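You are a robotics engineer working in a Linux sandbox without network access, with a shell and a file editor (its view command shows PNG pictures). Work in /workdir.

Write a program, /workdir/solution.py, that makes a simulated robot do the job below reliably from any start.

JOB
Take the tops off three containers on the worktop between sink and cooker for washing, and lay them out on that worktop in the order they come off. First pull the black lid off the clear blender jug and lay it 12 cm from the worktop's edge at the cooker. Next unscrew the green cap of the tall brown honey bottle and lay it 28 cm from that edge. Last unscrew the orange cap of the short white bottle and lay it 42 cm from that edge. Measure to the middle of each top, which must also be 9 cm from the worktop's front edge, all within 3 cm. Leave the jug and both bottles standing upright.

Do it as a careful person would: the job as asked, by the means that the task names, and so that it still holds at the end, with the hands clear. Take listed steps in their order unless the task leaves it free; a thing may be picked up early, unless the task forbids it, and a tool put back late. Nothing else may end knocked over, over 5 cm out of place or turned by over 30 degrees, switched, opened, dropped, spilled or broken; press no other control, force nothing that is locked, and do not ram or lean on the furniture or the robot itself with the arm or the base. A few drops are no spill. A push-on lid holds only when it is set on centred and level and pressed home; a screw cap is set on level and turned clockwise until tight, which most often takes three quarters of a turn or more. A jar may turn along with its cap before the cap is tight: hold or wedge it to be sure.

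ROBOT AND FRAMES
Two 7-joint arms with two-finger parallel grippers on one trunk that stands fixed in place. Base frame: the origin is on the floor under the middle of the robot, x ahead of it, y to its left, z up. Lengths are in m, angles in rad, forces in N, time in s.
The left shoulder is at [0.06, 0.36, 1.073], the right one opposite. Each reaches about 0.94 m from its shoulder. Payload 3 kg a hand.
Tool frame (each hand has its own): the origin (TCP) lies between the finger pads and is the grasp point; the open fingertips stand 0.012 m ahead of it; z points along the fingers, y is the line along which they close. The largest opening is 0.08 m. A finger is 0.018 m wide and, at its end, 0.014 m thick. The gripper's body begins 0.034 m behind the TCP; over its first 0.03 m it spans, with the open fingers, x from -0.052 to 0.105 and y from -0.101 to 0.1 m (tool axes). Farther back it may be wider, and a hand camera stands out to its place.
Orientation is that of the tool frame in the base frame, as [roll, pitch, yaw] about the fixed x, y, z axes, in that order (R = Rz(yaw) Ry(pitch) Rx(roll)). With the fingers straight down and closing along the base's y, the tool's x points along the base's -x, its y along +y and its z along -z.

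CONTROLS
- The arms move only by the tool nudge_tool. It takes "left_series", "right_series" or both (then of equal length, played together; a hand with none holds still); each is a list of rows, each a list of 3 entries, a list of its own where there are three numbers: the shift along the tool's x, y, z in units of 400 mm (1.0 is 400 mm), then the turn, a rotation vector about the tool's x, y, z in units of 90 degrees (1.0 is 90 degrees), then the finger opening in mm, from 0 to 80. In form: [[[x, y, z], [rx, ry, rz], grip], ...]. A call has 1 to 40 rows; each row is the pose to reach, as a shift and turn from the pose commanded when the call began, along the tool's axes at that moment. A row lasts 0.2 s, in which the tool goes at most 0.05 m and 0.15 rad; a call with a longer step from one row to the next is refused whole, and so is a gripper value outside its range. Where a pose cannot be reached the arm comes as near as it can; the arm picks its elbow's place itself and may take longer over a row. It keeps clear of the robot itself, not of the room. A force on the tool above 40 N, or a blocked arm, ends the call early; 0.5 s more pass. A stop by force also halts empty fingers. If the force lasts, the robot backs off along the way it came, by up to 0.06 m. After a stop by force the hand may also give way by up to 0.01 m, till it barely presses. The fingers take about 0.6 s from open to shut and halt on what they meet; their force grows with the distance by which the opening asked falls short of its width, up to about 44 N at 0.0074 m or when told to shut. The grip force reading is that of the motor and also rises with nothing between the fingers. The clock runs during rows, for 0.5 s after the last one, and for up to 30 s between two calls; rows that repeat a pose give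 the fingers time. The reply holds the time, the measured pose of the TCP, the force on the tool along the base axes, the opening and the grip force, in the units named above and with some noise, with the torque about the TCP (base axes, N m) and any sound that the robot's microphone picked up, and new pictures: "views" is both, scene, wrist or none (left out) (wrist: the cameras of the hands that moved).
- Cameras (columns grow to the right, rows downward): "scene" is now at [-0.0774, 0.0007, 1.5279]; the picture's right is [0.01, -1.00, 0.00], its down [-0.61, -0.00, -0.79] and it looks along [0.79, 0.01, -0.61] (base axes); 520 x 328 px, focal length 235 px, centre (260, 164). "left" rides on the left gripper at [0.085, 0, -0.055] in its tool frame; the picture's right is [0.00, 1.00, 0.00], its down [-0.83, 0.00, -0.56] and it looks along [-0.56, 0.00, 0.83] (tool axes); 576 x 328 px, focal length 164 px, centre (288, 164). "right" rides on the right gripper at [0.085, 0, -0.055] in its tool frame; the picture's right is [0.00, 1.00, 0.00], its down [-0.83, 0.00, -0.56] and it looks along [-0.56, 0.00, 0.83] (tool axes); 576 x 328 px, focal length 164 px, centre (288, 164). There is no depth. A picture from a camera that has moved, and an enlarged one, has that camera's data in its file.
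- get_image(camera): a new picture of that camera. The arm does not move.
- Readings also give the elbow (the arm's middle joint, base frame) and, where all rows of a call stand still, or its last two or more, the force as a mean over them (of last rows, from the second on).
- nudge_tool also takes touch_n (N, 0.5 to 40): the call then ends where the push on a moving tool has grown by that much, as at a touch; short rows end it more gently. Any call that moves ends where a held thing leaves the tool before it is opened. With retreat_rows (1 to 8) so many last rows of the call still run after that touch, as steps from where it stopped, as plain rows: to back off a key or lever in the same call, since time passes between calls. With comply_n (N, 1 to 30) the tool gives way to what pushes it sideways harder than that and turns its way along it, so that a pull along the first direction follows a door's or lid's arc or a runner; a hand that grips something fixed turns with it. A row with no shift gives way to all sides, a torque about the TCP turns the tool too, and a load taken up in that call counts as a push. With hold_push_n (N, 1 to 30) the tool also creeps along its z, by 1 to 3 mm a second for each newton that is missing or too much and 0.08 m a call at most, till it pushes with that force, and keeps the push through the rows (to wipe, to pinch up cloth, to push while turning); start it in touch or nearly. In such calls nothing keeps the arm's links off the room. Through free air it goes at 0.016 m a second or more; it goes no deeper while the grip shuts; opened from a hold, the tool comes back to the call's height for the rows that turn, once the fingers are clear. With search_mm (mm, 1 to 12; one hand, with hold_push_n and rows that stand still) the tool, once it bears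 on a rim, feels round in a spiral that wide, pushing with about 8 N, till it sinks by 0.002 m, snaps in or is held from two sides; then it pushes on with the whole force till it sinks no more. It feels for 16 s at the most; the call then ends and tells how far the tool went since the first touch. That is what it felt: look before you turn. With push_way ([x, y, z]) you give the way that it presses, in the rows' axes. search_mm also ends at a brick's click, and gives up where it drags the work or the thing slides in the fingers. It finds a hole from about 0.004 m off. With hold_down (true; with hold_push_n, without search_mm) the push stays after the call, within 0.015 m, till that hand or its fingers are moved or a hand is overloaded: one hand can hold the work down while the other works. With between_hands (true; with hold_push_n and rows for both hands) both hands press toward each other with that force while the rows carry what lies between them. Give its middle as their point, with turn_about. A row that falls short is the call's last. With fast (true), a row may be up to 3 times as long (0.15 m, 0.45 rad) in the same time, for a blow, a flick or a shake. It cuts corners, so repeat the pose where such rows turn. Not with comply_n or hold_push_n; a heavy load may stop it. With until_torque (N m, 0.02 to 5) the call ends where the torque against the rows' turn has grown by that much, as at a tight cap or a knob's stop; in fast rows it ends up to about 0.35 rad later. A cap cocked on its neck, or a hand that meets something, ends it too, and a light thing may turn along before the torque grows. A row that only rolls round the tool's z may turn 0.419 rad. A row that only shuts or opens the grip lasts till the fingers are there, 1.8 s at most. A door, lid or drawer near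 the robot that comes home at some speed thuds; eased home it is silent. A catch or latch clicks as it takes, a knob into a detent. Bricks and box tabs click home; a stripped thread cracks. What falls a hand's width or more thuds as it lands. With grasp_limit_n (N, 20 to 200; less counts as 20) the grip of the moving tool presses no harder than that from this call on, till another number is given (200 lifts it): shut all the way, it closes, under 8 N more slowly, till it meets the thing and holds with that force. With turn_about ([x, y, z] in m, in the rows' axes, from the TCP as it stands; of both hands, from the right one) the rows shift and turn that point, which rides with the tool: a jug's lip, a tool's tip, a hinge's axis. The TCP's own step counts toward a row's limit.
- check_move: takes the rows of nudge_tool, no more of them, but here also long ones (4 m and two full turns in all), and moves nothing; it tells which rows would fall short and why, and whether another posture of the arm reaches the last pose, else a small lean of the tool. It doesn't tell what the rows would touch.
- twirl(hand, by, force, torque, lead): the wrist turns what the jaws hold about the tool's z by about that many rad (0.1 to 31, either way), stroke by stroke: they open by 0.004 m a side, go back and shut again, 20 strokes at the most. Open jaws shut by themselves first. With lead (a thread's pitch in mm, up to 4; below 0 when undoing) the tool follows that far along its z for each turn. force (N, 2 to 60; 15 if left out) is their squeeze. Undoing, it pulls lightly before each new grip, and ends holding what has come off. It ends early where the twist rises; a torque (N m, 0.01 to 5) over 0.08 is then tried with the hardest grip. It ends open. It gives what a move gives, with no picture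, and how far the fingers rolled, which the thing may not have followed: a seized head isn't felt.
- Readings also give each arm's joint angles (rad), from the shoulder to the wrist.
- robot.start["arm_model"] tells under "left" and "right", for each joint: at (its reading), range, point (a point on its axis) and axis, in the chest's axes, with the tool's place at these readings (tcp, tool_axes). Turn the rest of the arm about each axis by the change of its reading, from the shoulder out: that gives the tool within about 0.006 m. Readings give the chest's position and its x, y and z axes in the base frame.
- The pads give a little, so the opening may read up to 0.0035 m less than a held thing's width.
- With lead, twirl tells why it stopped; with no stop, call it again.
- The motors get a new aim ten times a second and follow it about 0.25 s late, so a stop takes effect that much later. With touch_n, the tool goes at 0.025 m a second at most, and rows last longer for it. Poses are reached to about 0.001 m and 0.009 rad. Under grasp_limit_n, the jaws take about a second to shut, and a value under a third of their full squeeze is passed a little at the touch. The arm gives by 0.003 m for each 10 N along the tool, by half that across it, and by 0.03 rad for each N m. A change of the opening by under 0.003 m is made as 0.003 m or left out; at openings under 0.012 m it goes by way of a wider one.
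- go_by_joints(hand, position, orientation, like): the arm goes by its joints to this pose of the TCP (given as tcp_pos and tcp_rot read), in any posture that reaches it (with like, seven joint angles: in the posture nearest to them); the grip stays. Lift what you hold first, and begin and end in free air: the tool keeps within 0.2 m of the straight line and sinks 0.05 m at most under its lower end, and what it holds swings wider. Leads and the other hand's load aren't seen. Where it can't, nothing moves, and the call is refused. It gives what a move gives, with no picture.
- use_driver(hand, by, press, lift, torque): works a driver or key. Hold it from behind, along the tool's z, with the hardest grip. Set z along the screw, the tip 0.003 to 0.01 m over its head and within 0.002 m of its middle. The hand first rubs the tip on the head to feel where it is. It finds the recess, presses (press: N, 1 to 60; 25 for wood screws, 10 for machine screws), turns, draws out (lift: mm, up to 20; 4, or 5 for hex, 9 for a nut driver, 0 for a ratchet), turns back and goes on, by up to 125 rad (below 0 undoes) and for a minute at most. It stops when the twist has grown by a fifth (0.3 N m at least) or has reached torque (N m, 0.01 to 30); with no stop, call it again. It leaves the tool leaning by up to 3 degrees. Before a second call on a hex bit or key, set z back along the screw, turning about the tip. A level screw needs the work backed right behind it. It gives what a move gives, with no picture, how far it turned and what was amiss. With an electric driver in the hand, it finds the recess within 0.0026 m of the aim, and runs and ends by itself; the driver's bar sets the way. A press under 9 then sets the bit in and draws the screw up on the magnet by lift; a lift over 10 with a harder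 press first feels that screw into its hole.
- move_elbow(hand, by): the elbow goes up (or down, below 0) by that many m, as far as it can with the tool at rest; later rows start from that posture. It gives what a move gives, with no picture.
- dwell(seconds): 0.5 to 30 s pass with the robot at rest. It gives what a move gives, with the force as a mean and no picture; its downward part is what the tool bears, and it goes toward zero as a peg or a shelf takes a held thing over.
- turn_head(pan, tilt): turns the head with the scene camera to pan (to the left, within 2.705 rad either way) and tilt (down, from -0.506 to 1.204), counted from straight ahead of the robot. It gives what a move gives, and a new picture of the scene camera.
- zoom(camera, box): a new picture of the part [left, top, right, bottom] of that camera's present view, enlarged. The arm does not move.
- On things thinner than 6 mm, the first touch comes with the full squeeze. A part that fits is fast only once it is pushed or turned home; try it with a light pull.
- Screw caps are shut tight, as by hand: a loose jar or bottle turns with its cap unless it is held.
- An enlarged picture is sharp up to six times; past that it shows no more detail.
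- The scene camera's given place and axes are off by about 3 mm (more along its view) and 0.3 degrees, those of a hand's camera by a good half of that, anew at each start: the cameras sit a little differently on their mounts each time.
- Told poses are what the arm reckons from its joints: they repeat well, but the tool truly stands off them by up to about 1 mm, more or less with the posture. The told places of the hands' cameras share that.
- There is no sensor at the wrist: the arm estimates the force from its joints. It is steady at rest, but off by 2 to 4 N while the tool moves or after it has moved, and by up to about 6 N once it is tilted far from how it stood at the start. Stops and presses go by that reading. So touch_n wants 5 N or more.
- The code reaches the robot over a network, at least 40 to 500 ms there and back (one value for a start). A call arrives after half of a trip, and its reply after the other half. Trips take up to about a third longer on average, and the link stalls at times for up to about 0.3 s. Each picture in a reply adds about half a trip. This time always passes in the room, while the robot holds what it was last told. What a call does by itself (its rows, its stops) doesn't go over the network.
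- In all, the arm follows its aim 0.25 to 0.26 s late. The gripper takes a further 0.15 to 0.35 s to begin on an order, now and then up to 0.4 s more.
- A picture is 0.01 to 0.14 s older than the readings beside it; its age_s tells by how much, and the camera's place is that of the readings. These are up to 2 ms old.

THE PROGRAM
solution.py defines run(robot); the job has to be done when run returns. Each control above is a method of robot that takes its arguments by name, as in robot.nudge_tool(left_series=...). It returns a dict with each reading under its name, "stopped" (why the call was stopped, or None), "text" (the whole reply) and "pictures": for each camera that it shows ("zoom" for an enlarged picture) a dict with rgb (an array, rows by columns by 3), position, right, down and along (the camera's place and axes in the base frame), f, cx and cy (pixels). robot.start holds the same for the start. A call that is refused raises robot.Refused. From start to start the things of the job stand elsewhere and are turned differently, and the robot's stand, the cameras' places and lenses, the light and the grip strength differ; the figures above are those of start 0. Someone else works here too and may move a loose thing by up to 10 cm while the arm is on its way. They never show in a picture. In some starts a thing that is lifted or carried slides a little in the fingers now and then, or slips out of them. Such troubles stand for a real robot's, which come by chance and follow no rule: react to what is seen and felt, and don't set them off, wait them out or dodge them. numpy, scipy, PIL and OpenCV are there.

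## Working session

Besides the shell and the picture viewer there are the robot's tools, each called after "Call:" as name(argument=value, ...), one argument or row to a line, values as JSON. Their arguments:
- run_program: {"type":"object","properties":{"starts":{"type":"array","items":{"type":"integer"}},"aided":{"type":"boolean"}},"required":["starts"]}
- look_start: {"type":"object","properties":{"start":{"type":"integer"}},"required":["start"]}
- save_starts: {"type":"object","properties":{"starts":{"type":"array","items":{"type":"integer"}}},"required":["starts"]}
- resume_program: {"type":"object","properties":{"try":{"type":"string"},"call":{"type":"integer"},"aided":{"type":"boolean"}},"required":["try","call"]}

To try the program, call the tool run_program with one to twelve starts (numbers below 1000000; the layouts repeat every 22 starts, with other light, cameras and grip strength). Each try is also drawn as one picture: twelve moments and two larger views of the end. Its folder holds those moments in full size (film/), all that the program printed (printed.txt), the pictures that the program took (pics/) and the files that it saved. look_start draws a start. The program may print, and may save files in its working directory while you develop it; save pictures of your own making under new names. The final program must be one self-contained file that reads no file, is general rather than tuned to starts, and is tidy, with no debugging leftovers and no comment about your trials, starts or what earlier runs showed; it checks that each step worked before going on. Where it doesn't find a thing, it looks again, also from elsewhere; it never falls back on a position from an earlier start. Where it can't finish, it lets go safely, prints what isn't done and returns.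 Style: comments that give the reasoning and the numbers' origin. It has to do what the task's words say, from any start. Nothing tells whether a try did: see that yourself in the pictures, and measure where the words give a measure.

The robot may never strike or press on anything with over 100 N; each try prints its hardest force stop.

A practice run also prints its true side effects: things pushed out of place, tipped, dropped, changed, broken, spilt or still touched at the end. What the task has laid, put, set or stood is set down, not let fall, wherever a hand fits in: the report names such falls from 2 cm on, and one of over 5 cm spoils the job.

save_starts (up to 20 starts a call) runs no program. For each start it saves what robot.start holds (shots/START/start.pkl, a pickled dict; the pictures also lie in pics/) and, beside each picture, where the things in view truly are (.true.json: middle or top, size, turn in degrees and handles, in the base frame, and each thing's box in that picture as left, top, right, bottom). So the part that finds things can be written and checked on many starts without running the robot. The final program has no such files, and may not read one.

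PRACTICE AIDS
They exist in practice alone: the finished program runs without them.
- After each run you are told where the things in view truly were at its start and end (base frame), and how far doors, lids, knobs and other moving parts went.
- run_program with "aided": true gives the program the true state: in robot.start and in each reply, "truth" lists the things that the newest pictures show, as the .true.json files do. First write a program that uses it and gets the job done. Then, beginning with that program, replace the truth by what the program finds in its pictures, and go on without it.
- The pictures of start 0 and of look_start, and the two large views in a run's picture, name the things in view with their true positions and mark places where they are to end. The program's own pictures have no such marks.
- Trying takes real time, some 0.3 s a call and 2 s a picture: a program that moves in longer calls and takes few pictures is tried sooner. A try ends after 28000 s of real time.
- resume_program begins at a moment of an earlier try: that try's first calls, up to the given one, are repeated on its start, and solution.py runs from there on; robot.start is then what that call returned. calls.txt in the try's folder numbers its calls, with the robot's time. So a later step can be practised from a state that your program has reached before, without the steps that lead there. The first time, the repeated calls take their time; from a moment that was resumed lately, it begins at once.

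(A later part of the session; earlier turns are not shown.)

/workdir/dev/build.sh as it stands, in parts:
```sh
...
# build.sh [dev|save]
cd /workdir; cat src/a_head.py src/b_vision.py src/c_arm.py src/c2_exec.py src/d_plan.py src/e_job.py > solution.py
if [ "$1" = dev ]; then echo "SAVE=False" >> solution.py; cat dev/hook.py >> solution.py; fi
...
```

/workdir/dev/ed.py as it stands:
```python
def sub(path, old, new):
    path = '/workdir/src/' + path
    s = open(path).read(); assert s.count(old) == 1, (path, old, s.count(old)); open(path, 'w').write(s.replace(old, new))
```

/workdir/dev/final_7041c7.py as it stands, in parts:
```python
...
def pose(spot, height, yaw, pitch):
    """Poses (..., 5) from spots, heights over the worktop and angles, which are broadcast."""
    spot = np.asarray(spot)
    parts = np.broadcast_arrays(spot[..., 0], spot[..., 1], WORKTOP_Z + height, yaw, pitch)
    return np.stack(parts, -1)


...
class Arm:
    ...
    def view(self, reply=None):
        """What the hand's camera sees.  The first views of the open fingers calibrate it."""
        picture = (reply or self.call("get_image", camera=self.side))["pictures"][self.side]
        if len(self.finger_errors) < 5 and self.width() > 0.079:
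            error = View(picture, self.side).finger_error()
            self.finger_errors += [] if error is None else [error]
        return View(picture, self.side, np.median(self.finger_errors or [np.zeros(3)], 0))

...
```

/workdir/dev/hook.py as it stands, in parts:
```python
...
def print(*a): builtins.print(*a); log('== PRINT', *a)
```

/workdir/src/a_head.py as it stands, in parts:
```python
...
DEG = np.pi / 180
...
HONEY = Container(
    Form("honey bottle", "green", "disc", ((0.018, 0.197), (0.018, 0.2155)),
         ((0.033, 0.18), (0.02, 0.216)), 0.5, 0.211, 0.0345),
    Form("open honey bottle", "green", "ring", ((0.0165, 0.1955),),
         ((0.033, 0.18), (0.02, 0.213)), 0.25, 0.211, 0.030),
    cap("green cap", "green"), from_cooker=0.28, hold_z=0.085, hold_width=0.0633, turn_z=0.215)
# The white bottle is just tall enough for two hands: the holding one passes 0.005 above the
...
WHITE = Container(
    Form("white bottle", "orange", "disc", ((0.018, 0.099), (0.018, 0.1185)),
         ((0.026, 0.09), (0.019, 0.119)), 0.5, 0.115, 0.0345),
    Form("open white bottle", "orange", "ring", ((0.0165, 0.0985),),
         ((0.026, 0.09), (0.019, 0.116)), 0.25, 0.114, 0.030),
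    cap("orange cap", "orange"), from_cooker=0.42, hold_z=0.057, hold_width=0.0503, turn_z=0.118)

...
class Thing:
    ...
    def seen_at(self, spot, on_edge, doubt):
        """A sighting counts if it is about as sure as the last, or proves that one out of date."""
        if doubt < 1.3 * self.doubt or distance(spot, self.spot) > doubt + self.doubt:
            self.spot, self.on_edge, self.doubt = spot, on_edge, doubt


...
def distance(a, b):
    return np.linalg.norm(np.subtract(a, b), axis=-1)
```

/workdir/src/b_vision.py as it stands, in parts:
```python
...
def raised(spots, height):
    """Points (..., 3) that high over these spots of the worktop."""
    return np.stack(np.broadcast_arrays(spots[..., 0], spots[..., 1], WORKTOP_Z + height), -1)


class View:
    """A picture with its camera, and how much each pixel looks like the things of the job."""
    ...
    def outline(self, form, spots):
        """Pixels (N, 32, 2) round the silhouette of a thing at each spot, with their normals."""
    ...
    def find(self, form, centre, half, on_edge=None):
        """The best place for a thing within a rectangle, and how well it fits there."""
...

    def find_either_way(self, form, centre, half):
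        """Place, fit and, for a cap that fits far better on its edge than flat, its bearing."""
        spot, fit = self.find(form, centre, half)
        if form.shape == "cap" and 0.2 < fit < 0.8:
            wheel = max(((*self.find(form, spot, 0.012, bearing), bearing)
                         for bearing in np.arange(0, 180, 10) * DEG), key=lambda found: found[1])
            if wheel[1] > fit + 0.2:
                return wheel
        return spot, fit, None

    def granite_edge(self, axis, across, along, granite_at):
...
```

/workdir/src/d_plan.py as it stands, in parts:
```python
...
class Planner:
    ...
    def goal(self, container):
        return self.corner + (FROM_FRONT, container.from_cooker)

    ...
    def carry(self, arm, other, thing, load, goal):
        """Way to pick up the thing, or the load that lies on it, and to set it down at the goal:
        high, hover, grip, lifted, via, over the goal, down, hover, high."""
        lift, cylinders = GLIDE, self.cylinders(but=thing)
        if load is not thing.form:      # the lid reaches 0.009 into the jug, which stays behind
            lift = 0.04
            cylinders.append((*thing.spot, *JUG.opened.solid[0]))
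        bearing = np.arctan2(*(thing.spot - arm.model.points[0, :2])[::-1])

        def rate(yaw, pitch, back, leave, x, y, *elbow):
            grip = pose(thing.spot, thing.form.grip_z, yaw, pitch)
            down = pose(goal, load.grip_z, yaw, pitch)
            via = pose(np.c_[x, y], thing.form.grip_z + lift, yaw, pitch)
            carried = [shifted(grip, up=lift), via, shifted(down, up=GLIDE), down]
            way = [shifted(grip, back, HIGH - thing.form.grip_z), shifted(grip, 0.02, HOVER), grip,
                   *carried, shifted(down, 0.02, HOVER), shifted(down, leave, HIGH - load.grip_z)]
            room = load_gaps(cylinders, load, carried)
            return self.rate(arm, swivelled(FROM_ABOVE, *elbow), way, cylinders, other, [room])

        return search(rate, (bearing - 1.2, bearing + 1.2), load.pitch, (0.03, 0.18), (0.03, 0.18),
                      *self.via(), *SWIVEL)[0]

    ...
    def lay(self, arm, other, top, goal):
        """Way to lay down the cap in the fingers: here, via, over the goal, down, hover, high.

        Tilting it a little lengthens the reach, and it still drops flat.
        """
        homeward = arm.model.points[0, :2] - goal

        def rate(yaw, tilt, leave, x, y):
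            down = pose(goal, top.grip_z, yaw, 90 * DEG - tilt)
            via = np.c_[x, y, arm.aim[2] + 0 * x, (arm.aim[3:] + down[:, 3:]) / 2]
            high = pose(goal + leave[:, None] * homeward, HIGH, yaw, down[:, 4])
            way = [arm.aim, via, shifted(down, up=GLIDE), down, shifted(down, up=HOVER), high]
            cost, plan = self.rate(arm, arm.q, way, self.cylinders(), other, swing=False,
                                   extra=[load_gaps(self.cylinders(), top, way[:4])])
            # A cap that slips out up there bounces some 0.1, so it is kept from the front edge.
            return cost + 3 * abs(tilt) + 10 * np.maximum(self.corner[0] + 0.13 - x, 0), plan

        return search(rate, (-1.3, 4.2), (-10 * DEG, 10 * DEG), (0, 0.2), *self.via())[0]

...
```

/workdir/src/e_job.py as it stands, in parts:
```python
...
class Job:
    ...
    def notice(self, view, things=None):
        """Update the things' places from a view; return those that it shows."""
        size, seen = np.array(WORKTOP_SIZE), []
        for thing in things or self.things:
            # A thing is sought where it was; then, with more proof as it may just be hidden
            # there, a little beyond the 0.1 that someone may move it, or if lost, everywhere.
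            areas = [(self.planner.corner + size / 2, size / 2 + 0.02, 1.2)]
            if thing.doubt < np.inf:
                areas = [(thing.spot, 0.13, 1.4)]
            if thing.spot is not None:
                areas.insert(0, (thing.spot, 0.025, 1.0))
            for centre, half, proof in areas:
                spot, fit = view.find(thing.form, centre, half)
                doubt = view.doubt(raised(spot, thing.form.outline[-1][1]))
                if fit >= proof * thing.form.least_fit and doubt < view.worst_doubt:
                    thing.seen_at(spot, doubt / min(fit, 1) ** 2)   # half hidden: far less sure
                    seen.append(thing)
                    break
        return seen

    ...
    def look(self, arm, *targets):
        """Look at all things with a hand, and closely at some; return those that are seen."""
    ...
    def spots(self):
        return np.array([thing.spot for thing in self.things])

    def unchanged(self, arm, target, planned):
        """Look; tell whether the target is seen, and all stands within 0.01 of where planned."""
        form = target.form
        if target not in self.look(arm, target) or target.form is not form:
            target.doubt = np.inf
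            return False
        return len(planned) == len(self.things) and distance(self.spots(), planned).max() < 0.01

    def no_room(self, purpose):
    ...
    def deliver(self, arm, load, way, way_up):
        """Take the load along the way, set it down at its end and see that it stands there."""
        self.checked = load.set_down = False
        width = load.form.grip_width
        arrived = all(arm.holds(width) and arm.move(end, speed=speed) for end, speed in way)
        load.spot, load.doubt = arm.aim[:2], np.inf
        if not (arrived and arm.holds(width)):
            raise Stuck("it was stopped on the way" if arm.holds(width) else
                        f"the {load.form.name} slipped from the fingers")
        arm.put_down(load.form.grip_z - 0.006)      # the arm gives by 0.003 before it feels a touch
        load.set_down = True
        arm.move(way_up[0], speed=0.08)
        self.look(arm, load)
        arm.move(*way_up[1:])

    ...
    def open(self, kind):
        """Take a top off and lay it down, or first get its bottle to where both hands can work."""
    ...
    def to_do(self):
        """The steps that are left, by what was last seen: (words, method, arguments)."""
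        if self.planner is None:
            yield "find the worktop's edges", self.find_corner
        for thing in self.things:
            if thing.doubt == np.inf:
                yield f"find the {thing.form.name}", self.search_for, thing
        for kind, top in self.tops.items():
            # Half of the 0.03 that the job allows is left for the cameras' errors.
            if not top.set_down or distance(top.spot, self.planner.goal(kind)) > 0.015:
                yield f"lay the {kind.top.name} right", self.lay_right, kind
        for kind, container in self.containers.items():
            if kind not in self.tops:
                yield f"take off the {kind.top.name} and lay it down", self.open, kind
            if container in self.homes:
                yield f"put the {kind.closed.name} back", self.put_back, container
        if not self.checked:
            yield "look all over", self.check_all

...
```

View /workdir/dev/v.png

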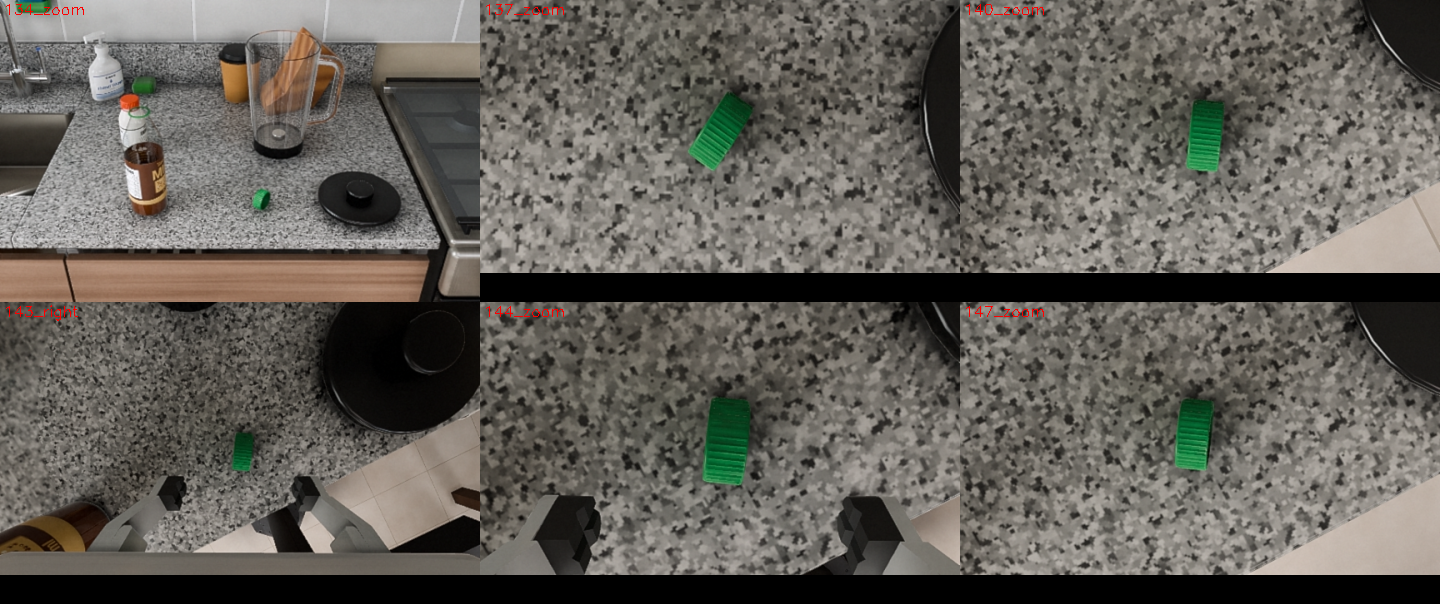

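```bash
cd /workdir/dev && python - <<'EOF'
from ed import sub
sub('b_vision.py', '''    def find_either_way(self, form, centre, half):
        """Place, fit and, for a cap that fits far better on its edge than flat, its bearing."""
        spot, fit = self.find(form, centre, half)
        if form.shape == "cap" and 0.2 < fit < 0.8:
            wheel = max(((*self.find(form, spot, 0.012, bearing), bearing)
                         for bearing in np.arange(0, 180, 10) * DEG), key=lambda found: found[1])
            if wheel[1] > fit + 0.2:
                return wheel
        return spot, fit, None
''', '''    def find_any_way(self, form, centre, half, on_edge):
        """Place, fit and stance.  From some sides a cap looks the same flat and on its edge, so
        the known stance is kept unless it fits poorly and another one far better."""
        spot, fit = self.find(form, centre, half, on_edge)
        if form.shape == "cap" and 0.2 < fit < 0.8:
            stances = [None, *np.arange(0, 180, 10) * DEG]
            other = max(((*self.find(form, spot, 0.012, stance), stance) for stance in stances),
                        key=lambda found: found[1])
            if other[1] > fit + 0.2:
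                return other
        return spot, fit, on_edge
''')
sub('e_job.py', '''                spot, fit = view.find(thing.form, centre, half)
                doubt = view.doubt(raised(spot, thing.form.outline[-1][1]))
                if fit >= proof * thing.form.least_fit and doubt < view.worst_doubt:
                    thing.seen_at(spot, doubt / min(fit, 1) ** 2)   # half hidden: far less sure
''', '''                spot, fit, on_edge = view.find_any_way(thing.form, centre, half, thing.on_edge)
                doubt = view.doubt(raised(spot, thing.form.outline[-1][1]))
                if fit >= proof * thing.form.least_fit and doubt < view.worst_doubt:
                    # What is half hidden is placed far less surely.
                    thing.seen_at(spot, on_edge, doubt / min(fit, 1) ** 2)
''')
sub('e_job.py', '''        form = target.form
        if target not in self.look(arm, target) or target.form is not form:
            target.doubt = np.inf
            return False
        return len(planned) == len(self.things) and distance(self.spots(), planned).max() < 0.01
''', '''        form, on_edge = target.form, target.on_edge
        if target not in self.look(arm, target) or target.form is not form:
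            target.doubt = np.inf
            return False
        return (target.on_edge == on_edge and len(planned) == len(self.things)
                and distance(self.spots(), planned).max() < 0.01)
''')
sub('e_job.py', '''        load.spot, load.doubt = arm.aim[:2], np.inf
''', '''        load.spot, load.on_edge, load.doubt = arm.aim[:2], None, np.inf
''')
sub('e_job.py', '''            if not top.set_down or distance(top.spot, self.planner.goal(kind)) > 0.015:
''', '''            if (not top.set_down or top.on_edge is not None
                    or distance(top.spot, self.planner.goal(kind)) > 0.015):
''')
sub('d_plan.py', '''        bearing = np.arctan2(*(thing.spot - arm.model.points[0, :2])[::-1])

        def rate(yaw, pitch, back, leave, x, y, *elbow):
            grip = pose(thing.spot, thing.form.grip_z, yaw, pitch)
''', '''        bearing = np.arctan2(*(thing.spot - arm.shoulder)[::-1])
        # A cap on its edge is gripped from straight above, across its diameter, and set down
        # tilted by 40 degrees or more; from 24 on, by its proportions, it tips over flat.
        pitches = load.pitch if thing.on_edge is None else (45 * DEG, 50 * DEG)

        def rate(yaw, pitch, back, leave, x, y, *elbow):
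            grip = pose(thing.spot, thing.form.grip_z, yaw, pitch)
            if thing.on_edge is not None:
                along_axis = thing.on_edge + np.pi * np.round((yaw - thing.on_edge) / np.pi)
                grip = pose(thing.spot, thing.form.grip_z, along_axis, 90 * DEG)
''')
sub('d_plan.py', "(bearing - 1.2, bearing + 1.2), load.pitch,", "(bearing - 1.2, bearing + 1.2), pitches,")
sub('d_plan.py', "homeward = arm.model.points[0, :2] - goal", "homeward = arm.shoulder - goal")
EOF
cd ..; cat src/*.py | awk 'length>100 {print length": "$0}'; cat src/a_head.py src/b_vision.py > dev/vis.py; cat > dev/tw2.py <<'EOF'
# false "on edge" findings on flat caps in saved views
import sys,glob,pickle; sys.path.insert(0,'/workdir/dev')
from vis import *
F={'green cap':HONEY.top,'orange cap':WHITE.top}; n=bad=0
for f in sorted(glob.glob('/workdir/runs/*/views.pkl')):
    for i,s in enumerate(pickle.load(open(f,'rb'))):
        v=None
        for name,xy,t in s['things']:
            if name in F and xy is not None and t['centre'][2]<0.912:
                v=v or View(s['picture'],s['camera'],s['mount'],s['white'])
                spot,fit,e=v.find_any_way(F[name],xy,0.025,None); n+=fit>0.2
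                if e is not None and fit>0.5 and v.doubt(raised(spot,0.016))<v.worst_doubt: bad+=1; print(f.split('/')[-2],i,name,s['camera'],s['zoomed'],'fit %.2f flat %.2f'%(fit,v.find(F[name],xy,0.025)[1]),((spot-xy)*1000).round(),'doubt %.0f'%(1000*v.doubt(raised(spot,0.016))/fit**2))
print(n,bad)
EOF
timeout 550 python dev/tw2.py | tail -40
```

```text
011_start3 20 green cap left False fit 0.64 flat 0.37 [-4.  7.] doubt 12
012_start10 23 green cap left False fit 0.79 flat 0.48 [8. 6.] doubt 8
012_start10 29 green cap left False fit 0.72 flat 0.37 [-2.  7.] doubt 9
012_start14 28 green cap left False fit 0.84 flat 0.47 [-8.  1.] doubt 7
012_start9 26 green cap left False fit 0.75 flat 0.54 [ 1. -5.] doubt 9
537 5
```

```bash
cd /workdir; ls; wc -l src/*.py; md5sum solution.py dev/final_7041c7.py; ls runs | tail -30
```

```text
__pycache__
dev
pics
runs
shots
solution.py
src
start0
  116 src/a_head.py
  218 src/b_vision.py
  115 src/c2_exec.py
  118 src/c_arm.py
  231 src/d_plan.py
  383 src/e_job.py
 1181 total
7041c744405842fdeb5ca7d0153b96f1  solution.py
7041c744405842fdeb5ca7d0153b96f1  dev/final_7041c7.py
024_start403
024_start404
024_start405
024_start406
024_start407
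024_start408
024_start409
024_start410
025_start411
025_start412
025_start413
025_start414
025_start415
025_start416
025_start418
025_start420
026_start433
026_start434
027_start435
027_start436
027_start437
027_start438
027_start439
027_start440
027_start441
027_start442
027_start443
028_start400
028_start438
028_start439
```

```bash
cd /workdir; cat src/a_head.py src/b_vision.py
```

```text
"""Take the tops off the blender jug and two bottles and lay them out on the worktop.

The lid is lifted off by its knob.  A screw cap needs two hands: the right one holds the bottle
from the side while the left one turns the cap from above.  Both can only do so near the
worktop's front, so a bottle is carried there by its cap and afterwards put back, by its neck,
where and as it stood.  Every path is first played through on a model of the arms and the
worktop, every grip is aimed with the hand's camera, and every step is checked.

Lengths are in m, angles in rad and forces in N, in the robot's base frame.  A pose is
(x, y, z, yaw, pitch): the fingers point along yaw, by pitch below the level, camera uppermost.
The sizes and colours of the things and the kitchen are measured; their places are seen anew.
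"""
import warnings
from collections import Counter
from dataclasses import dataclass
from functools import reduce

import cv2
import numpy as np
from scipy.spatial.transform import Rotation

DEG = np.pi / 180
TRIES = 10                      # for each step; a mere change of plan counts as one
RANDOM = np.random.default_rng(0)

WORKTOP_Z = 0.90
SLAB = 0.02                     # thickness of the granite
WORKTOP_SIZE = (0.43, 0.70)     # its free part: up to the clutter at the wall, and to the sink
FROM_FRONT = 0.09               # where the job wants the tops
CAP_CLEAR = 52                  # finger opening in mm that leaves 8 on each side of a cap


@dataclass(frozen=True)
class Form:
    """A round thing in one state.  Heights count from the worktop."""
    name: str
    colour: str                 # of the part that it is recognised by
    shape: str                  # of that part: disc, cap, ring or collar
    outline: tuple              # that part's circles (radius, height)
    solid: tuple                # cylinders (radius, height) that enclose the thing
    least_fit: float            # the share of that outline that has to be seen
    grip_z: float = 0.0         # height of the TCP to pick it up
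    grip_width: float = 0.0     # what the fingers then read
    pitch: tuple = (28 * DEG, 75 * DEG)     # flatter, the wrist would hang below the fingers


@dataclass(frozen=True)
class Container:
    closed: Form
    opened: Form
    top: Form
    from_cooker: float          # where the job wants its top
    hold_z: float = 0.0         # height of the hand that holds a bottle
    hold_width: float = 0.0
    turn_z: float = 0.0         # height of the hand that turns its cap


def cap(name, colour):
    """A cap on the worktop; the fingertips, 0.012 ahead of the TCP, stay 0.004 above that."""
    return Form(name, colour, "cap", ((0.018, 0.0), (0.018, 0.0155)), ((0.018, 0.016),), 0.5,
                0.016, 0.0345, (45 * DEG, 90 * DEG))


# The lid's knob is 0.016 tall; flatter than 38 degrees the hand would lie on the lid.
KNOB = dict(grip_width=0.0465, pitch=(38 * DEG, 70 * DEG))
JUG = Container(
    Form("jug", "black", "disc", ((0.073, 0.231), (0.073, 0.237)),
         ((0.074, 0.242), (0.024, 0.258)), 0.4, 0.259, **KNOB),
    Form("open jug", "black", "collar", ((0.053, 0.012),), ((0.07, 0.23),), 0.52),
    Form("lid", "black", "disc", ((0.073, 0.010), (0.073, 0.016)),
         ((0.074, 0.021), (0.024, 0.037)), 0.4, 0.038, **KNOB),
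    from_cooker=0.12)
# An open bottle is recognised by the coloured ring that its cap leaves on the neck.
HONEY = Container(
    Form("honey bottle", "green", "disc", ((0.018, 0.197), (0.018, 0.2155)),
         ((0.033, 0.18), (0.02, 0.216)), 0.5, 0.211, 0.0345),
    Form("open honey bottle", "green", "ring", ((0.0165, 0.1955),),
         ((0.033, 0.18), (0.02, 0.213)), 0.25, 0.211, 0.030),
    cap("green cap", "green"), from_cooker=0.28, hold_z=0.085, hold_width=0.0633, turn_z=0.215)
# The white bottle is just tall enough for two hands: the holding one passes 0.005 above the
# worktop, and its camera only just under the turning one.
WHITE = Container(
    Form("white bottle", "orange", "disc", ((0.018, 0.099), (0.018, 0.1185)),
         ((0.026, 0.09), (0.019, 0.119)), 0.5, 0.115, 0.0345),
    Form("open white bottle", "orange", "ring", ((0.0165, 0.0985),),
         ((0.026, 0.09), (0.019, 0.116)), 0.25, 0.114, 0.030),
    cap("orange cap", "orange"), from_cooker=0.42, hold_z=0.057, hold_width=0.0503, turn_z=0.118)


@dataclass(eq=False)
class Thing:
    """What is known of a thing on the worktop."""
    form: Form
    spot: np.ndarray = None     # x and y of its axis
    doubt: float = np.inf       # how far off that may be; endless while the thing is lost
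    set_down: bool = True       # false from its lifting on, and so after a fall
    on_edge: float = None       # if a fallen cap stands like a wheel: the bearing of its axis

    def seen_at(self, spot, on_edge, doubt):
        """A sighting counts if it is about as sure as the last, or proves that one out of date."""
        if doubt < 1.3 * self.doubt or distance(spot, self.spot) > doubt + self.doubt:
            self.spot, self.on_edge, self.doubt = spot, on_edge, doubt


class Stuck(Exception):
    """A try at a step cannot go on."""


class NoRoom(Stuck):
    """No path keeps clear of everything."""


def distance(a, b):
    return np.linalg.norm(np.subtract(a, b), axis=-1)


# ------------------------------------------------------------------------------------ seeing

AROUND = np.column_stack([np.cos(np.arange(32) * np.pi / 16), np.sin(np.arange(32) * np.pi / 16)])


def ramp(x, low, high):
    """0 at low, 1 at high, straight between."""
    return np.clip((x - low) / (high - low), 0, 1)


def grid(centre, half, step):
    """Points (N, 2) of a grid about a centre."""
    axes = [c + np.arange(-h, h + step / 2, step) for c, h in zip(centre, np.broadcast_to(half, 2))]
    return np.stack(np.meshgrid(*axes), -1).reshape(-1, 2)


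def raised(spots, height):
    """Points (..., 3) that high over these spots of the worktop."""
    return np.stack(np.broadcast_arrays(spots[..., 0], spots[..., 1], WORKTOP_Z + height), -1)


class View:
    """A picture with its camera, and how much each pixel looks like the things of the job."""

    def __init__(self, picture, camera, mount_error=(0, 0, 0), white=None):
        self.camera, self.mount_error = camera, mount_error
        self.axes = np.array([picture["right"], picture["down"], picture["along"]], float)
        self.place = np.asarray(picture["position"], float) + np.asarray(mount_error) @ self.axes
        self.f, self.centre = picture["f"], np.array([picture["cx"], picture["cy"]])
        rgb = picture["rgb"].astype(np.float32)
        self.size = np.array(rgb.shape[1::-1])
        # Granite, tiles and the robot are grey and fill most of any view, so the median pixel
        # gives the colour cast and the brightness.  An enlargement takes them from the whole.
        if white is None:
            grey = rgb.mean(2)
            lit = (grey > 40) & (grey < 240)
            white = np.median(rgb[lit] / grey[lit][:, None], 0) * np.median(grey[lit])
        self.white, self.rgb = white, rgb / white
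        self.marks = {}
        # A hand's grazing views flatten a circle to a line, which fits too much.
        self.worst_doubt = 0.05 if camera == "scene" else 0.013

    def enlarged(self, robot, points):
        """A new, enlarged view of the part that shows these points."""
        pixels = self.pixel(points)
        low, high = pixels.min(0), pixels.max(0)
        size = self.size * np.clip(((high - low) / self.size).max(), 1 / 6, 1)
        low = np.clip((low + high - size) / 2, 0, self.size - size)
        reply = robot.zoom(camera=self.camera, box=np.r_[low, low + size].round().tolist())
        return View(reply["pictures"]["zoom"], self.camera, self.mount_error, self.white)

    def doubt(self, point):
        """How far off a place seen in this view may be: twice the errors of the camera's place
        and axes, stretched by a slanting line of sight."""
        place, angle = (0.005, 0.008) if self.camera == "scene" else (0.002, 0.005)
        away = distance(point, self.place)
        return (place + angle * away) * away / max(self.place[2] - point[2], 1e-3)

    def pixel(self, points):
        seen = (points - self.place) @ self.axes.T
        return self.centre + self.f * seen[..., :2] / np.maximum(seen[..., 2:], 1e-3)

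    def shows(self, point):
        return (np.abs(self.pixel(point) - self.size / 2) < self.size / 2).all()

    def read(self, image, pixels, beyond=0):
        """The image's values at these pixels (..., N, 2), or `beyond` outside it."""
        flat = (pixels - 0.5).astype(np.float32).reshape(-1, pixels.shape[-2], 2)
        parts = [cv2.remap(image, flat[i:i + 30000], None, cv2.INTER_LINEAR, borderValue=beyond)
                 for i in range(0, len(flat), 30000)]       # OpenCV takes no more rows at once
        return np.concatenate(parts).reshape(pixels.shape[:-1] + image.shape[2:])

    def mark(self, colour):
        """Per pixel, from 0 to 1: is it the black of the lid, or the green or orange of a cap?"""
        if colour not in self.marks:
            r, g = self.rgb[..., 0], self.rgb[..., 1]
            hue = cv2.cvtColor(self.rgb, cv2.COLOR_RGB2HSV)[..., 0]
            if colour == "black":       # the lid shows 0.05 to 0.45 of the median brightness
                mark = ramp(self.rgb.max(2), 0.8, 0.35)
            elif colour == "green":     # the cap's hue is 138 to 150, the soap's under 128
                mark = ramp(g - r, 0.05, 0.35) * ramp(hue, 126, 136) * ramp(hue, 185, 170)
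            else:                       # the cap's hue is 6 to 20, that of wood and cup over 24
                mark = ramp(r - g, 0.1, 0.55) * ramp((hue + 180) % 360 - 180, 26, 21)
            self.marks[colour] = mark.astype(np.float32)
        return self.marks[colour]

    def outline(self, form, spots):
        """Pixels (N, 32, 2) round the silhouette of a thing at each spot, with their normals."""
        radius, height = np.array(form.outline).T
        # In each level direction the silhouette is formed by the circle that seems outermost.
        outward = ((spots - self.place[:2]) @ AROUND.T)[..., None] + radius
        which = (outward / np.maximum(self.place[2] - WORKTOP_Z - height, 1e-3)).argmax(2)
        rim = spots[:, None] + radius[which][..., None] * AROUND
        pixels = self.pixel(raised(rim, height[which]))
        along = self.pixel(raised(rim + 1e-3 * AROUND[:, ::-1] * (-1, 1), height[which])) - pixels
        normal = along[..., ::-1] * (-1, 1)
        return pixels, normal / (np.linalg.norm(normal, axis=2, keepdims=True) + 1e-9)

    def wheel_outline(self, form, spots, bearing):
        """The same for a cap on its edge, with its axis along the bearing."""
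        radius, thickness = form.outline[-1]
        axis = np.array([np.cos(bearing), np.sin(bearing), 0])
        rim = radius * AROUND @ np.array([np.cross(axis, (0, 0, 1)), (0, 0, 1)])
        middle = raised(spots, radius)[:, None]
        rims = self.pixel(middle + np.r_[rim - thickness / 2 * axis, rim + thickness / 2 * axis])
        # Tangents touch the two rims from all sides; a ray from the middle ends at the nearest.
        tangents = ((rims - self.pixel(middle)) @ AROUND.T).max(1)
        rays = (tangents[:, None] / np.maximum(AROUND @ AROUND.T, 1e-6)).min(2)
        return self.pixel(middle) + rays[..., None] * AROUND, AROUND

    def match(self, form, spots, slack, on_edge):
        """For each spot, from 0 to 1: how well the outline fits there, give or take the slack."""
        mark = self.mark(form.colour)
        if form.shape == "collar":
            return self.match_collar(mark, *form.outline[0], spots, slack)
        pixels, normal = (self.outline(form, spots) if on_edge is None else
                          self.wheel_outline(form, spots, on_edge))
        scale = self.f / distance(raised(spots, form.outline[-1][1]), self.place)[:, None, None]

        def beside(metres, least_pixels=0.0, beyond=0):
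            """The marks that far inside and outside the outline."""
            offset = np.maximum(metres * scale, least_pixels) * normal
            return self.read(mark, pixels - offset), self.read(mark, pixels + offset, beyond)

        if form.shape == "ring":
            # A ring has its colour on the line and on neither side.  The neck may hide half.
            on = np.max([self.read(mark, pixels), *beside(slack / 2)], 0)
            off = np.max(beside(slack + 0.003, 2.5, beyond=1), 0)
            return np.maximum(on - off, 0).mean(1) * 1.5
        inside, outside = beside(slack, 1.8, beyond=1)      # the picture's border is no outline
        if form.shape == "cap":     # upside down, it is just a bright rim round a dark hollow
            return np.maximum(np.maximum(inside, beside(0.001)[0]) - outside, 0).mean(1)
        core = self.read(mark, (pixels + pixels.mean(1, keepdims=True)) / 2).mean(1)
        return np.maximum(inside - outside, 0).mean(1) * ramp(core, 0.2, 0.6)

    def match_collar(self, mark, radius, height, spots, slack):
        """All that shows of the clear jug is the near side of the collar at its foot: a band with
        granite before it and, through the wall, granite above it.  Glare takes a third."""
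        angle = np.arctan2(*(self.place[:2] - spots).T[::-1])[:, None] + np.linspace(-1.3, 1.3, 16)
        outward = np.dstack([np.cos(angle), np.sin(angle)])

        def at(wider, z, beyond):
            points = raised(spots[:, None] + (radius + wider) * outward, z)
            return self.read(mark, self.pixel(points), beyond)

        off = np.maximum(at(slack + 0.002, 0.0, 1), at(-slack, 2 * height + 0.004, 1))
        return np.maximum(at(0.0, height, 0) - off, 0).mean(1) * 1.5

    def find(self, form, centre, half, on_edge=None):
        """The best place for a thing within a rectangle, and how well it fits there."""
        radius = form.outline[0][0]
        step = 0.004 if radius < 0.03 else 0.008
        spots = grid(centre, half, step)
        spot = spots[self.match(form, spots, step, on_edge).argmax()]
        for half, fine in ((2 * step, step / 3), (step, step / 8)):
            spots = grid(spot, half, fine)
            score = self.match(form, spots, 2 * fine, on_edge)
            # The top of the peak is flat, so its middle is better than its highest point.
            weight = np.maximum(score - 0.9 * score.max(), 0) + 1e-12
            spot = weight @ spots / weight.sum()
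        return spot, float(self.match(form, spot[None], 0.12 * radius, on_edge)[0])

    def find_any_way(self, form, centre, half, on_edge):
        """Place, fit and stance.  From some sides a cap looks the same flat and on its edge, so
        the known stance is kept unless it fits poorly and another one far better."""
        spot, fit = self.find(form, centre, half, on_edge)
        if form.shape == "cap" and 0.2 < fit < 0.8:
            stances = [None, *np.arange(0, 180, 10) * DEG]
            other = max(((*self.find(form, spot, 0.012, stance), stance) for stance in stances),
                        key=lambda found: found[1])
            if other[1] > fit + 0.2:
                return other
        return spot, fit, on_edge

    def granite_edge(self, axis, across, along, granite_at):
        """Where the granite begins in x (axis 0) or y (axis 1).

        Searches the range `across`, on lines spread over the range `along`.  Beyond the edge it
        is darker (gap, cooker) or coloured (wood).  From before the worktop the slab's face is
        in view too, so the granite ends at that face's foot.
        """
        patch = self.pixel(raised(grid(granite_at, 0.06, 0.003), 0.0))
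        granite = np.median(self.read(self.rgb, patch[None])[0], 0)
        steps = np.arange(*across, 0.001)
        spots = np.dstack(np.meshgrid(steps, np.linspace(*along, 80)))[..., ::1 - 2 * axis]
        pixels = self.pixel(raised(spots, -SLAB if axis == 0 else 0.0))
        rgb = np.median(self.read(self.rgb, pixels), 0) / granite
        likeness = np.clip(np.minimum(rgb.mean(1), 1) - 3 * np.abs(rgb[:, 0] - rgb[:, 2]), 0, 1)
        rise = np.convolve(likeness, np.repeat([0.125, -0.125], 8), "same")[8:-8]
        # The cooker has bright rims as well, so the last clear rise counts.
        clear = np.flatnonzero(rise > max(0.6 * rise.max(), 0.25))
        if not len(clear):
            raise Stuck("an edge of the worktop does not show")
        clear = clear[clear > clear[-1] - 10]
        return float(steps[8 + clear[rise[clear].argmax()]])

    def finger_error(self):
        """How far a hand's camera sits off its told place (camera axes), from the open fingers.

        Each dark pad forms a corner against its white finger.  From a camera in its told place
        the two corners, 0.096 apart, are centred, 0.034 down and 0.0826 away.
        """
        shade = cv2.GaussianBlur(np.log(self.rgb.mean(2) + 0.05), (0, 0), 0.7)
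        part = np.linspace(0.15, 0.85, 10)[:, None]
        corners = []
        for side in (-1, 1):
            tries = grid(self.centre + self.f / 0.0826 * np.array([side * 0.048, 0.034]), 13, 0.2)
            score = 1.0
            for edge in (np.array([-12.0, -23.0]), np.array([-10.5, 18.0])):    # px from the corner
                across = np.abs(edge[1]) * np.array([side, -edge[0] / edge[1]]) / np.hypot(*edge)
                line = tries[:, None] + part * edge * [side, 1]
                step = self.read(shade, line + 1.2 * across) - self.read(shade, line - 1.2 * across)
                score = score * np.maximum(step.mean(1), 0)
            corners.append(tries[score.argmax()] - self.centre)
        depth = 0.096 * self.f / (corners[1][0] - corners[0][0])
        error = np.array([0, 0.034, 0.0826]) - np.r_[np.mean(corners, 0) * depth / self.f, depth]
        plausible = abs(corners[0][1] - corners[1][1]) < 2.5 and np.abs(error).max() < 0.01
        return error if plausible else None
```

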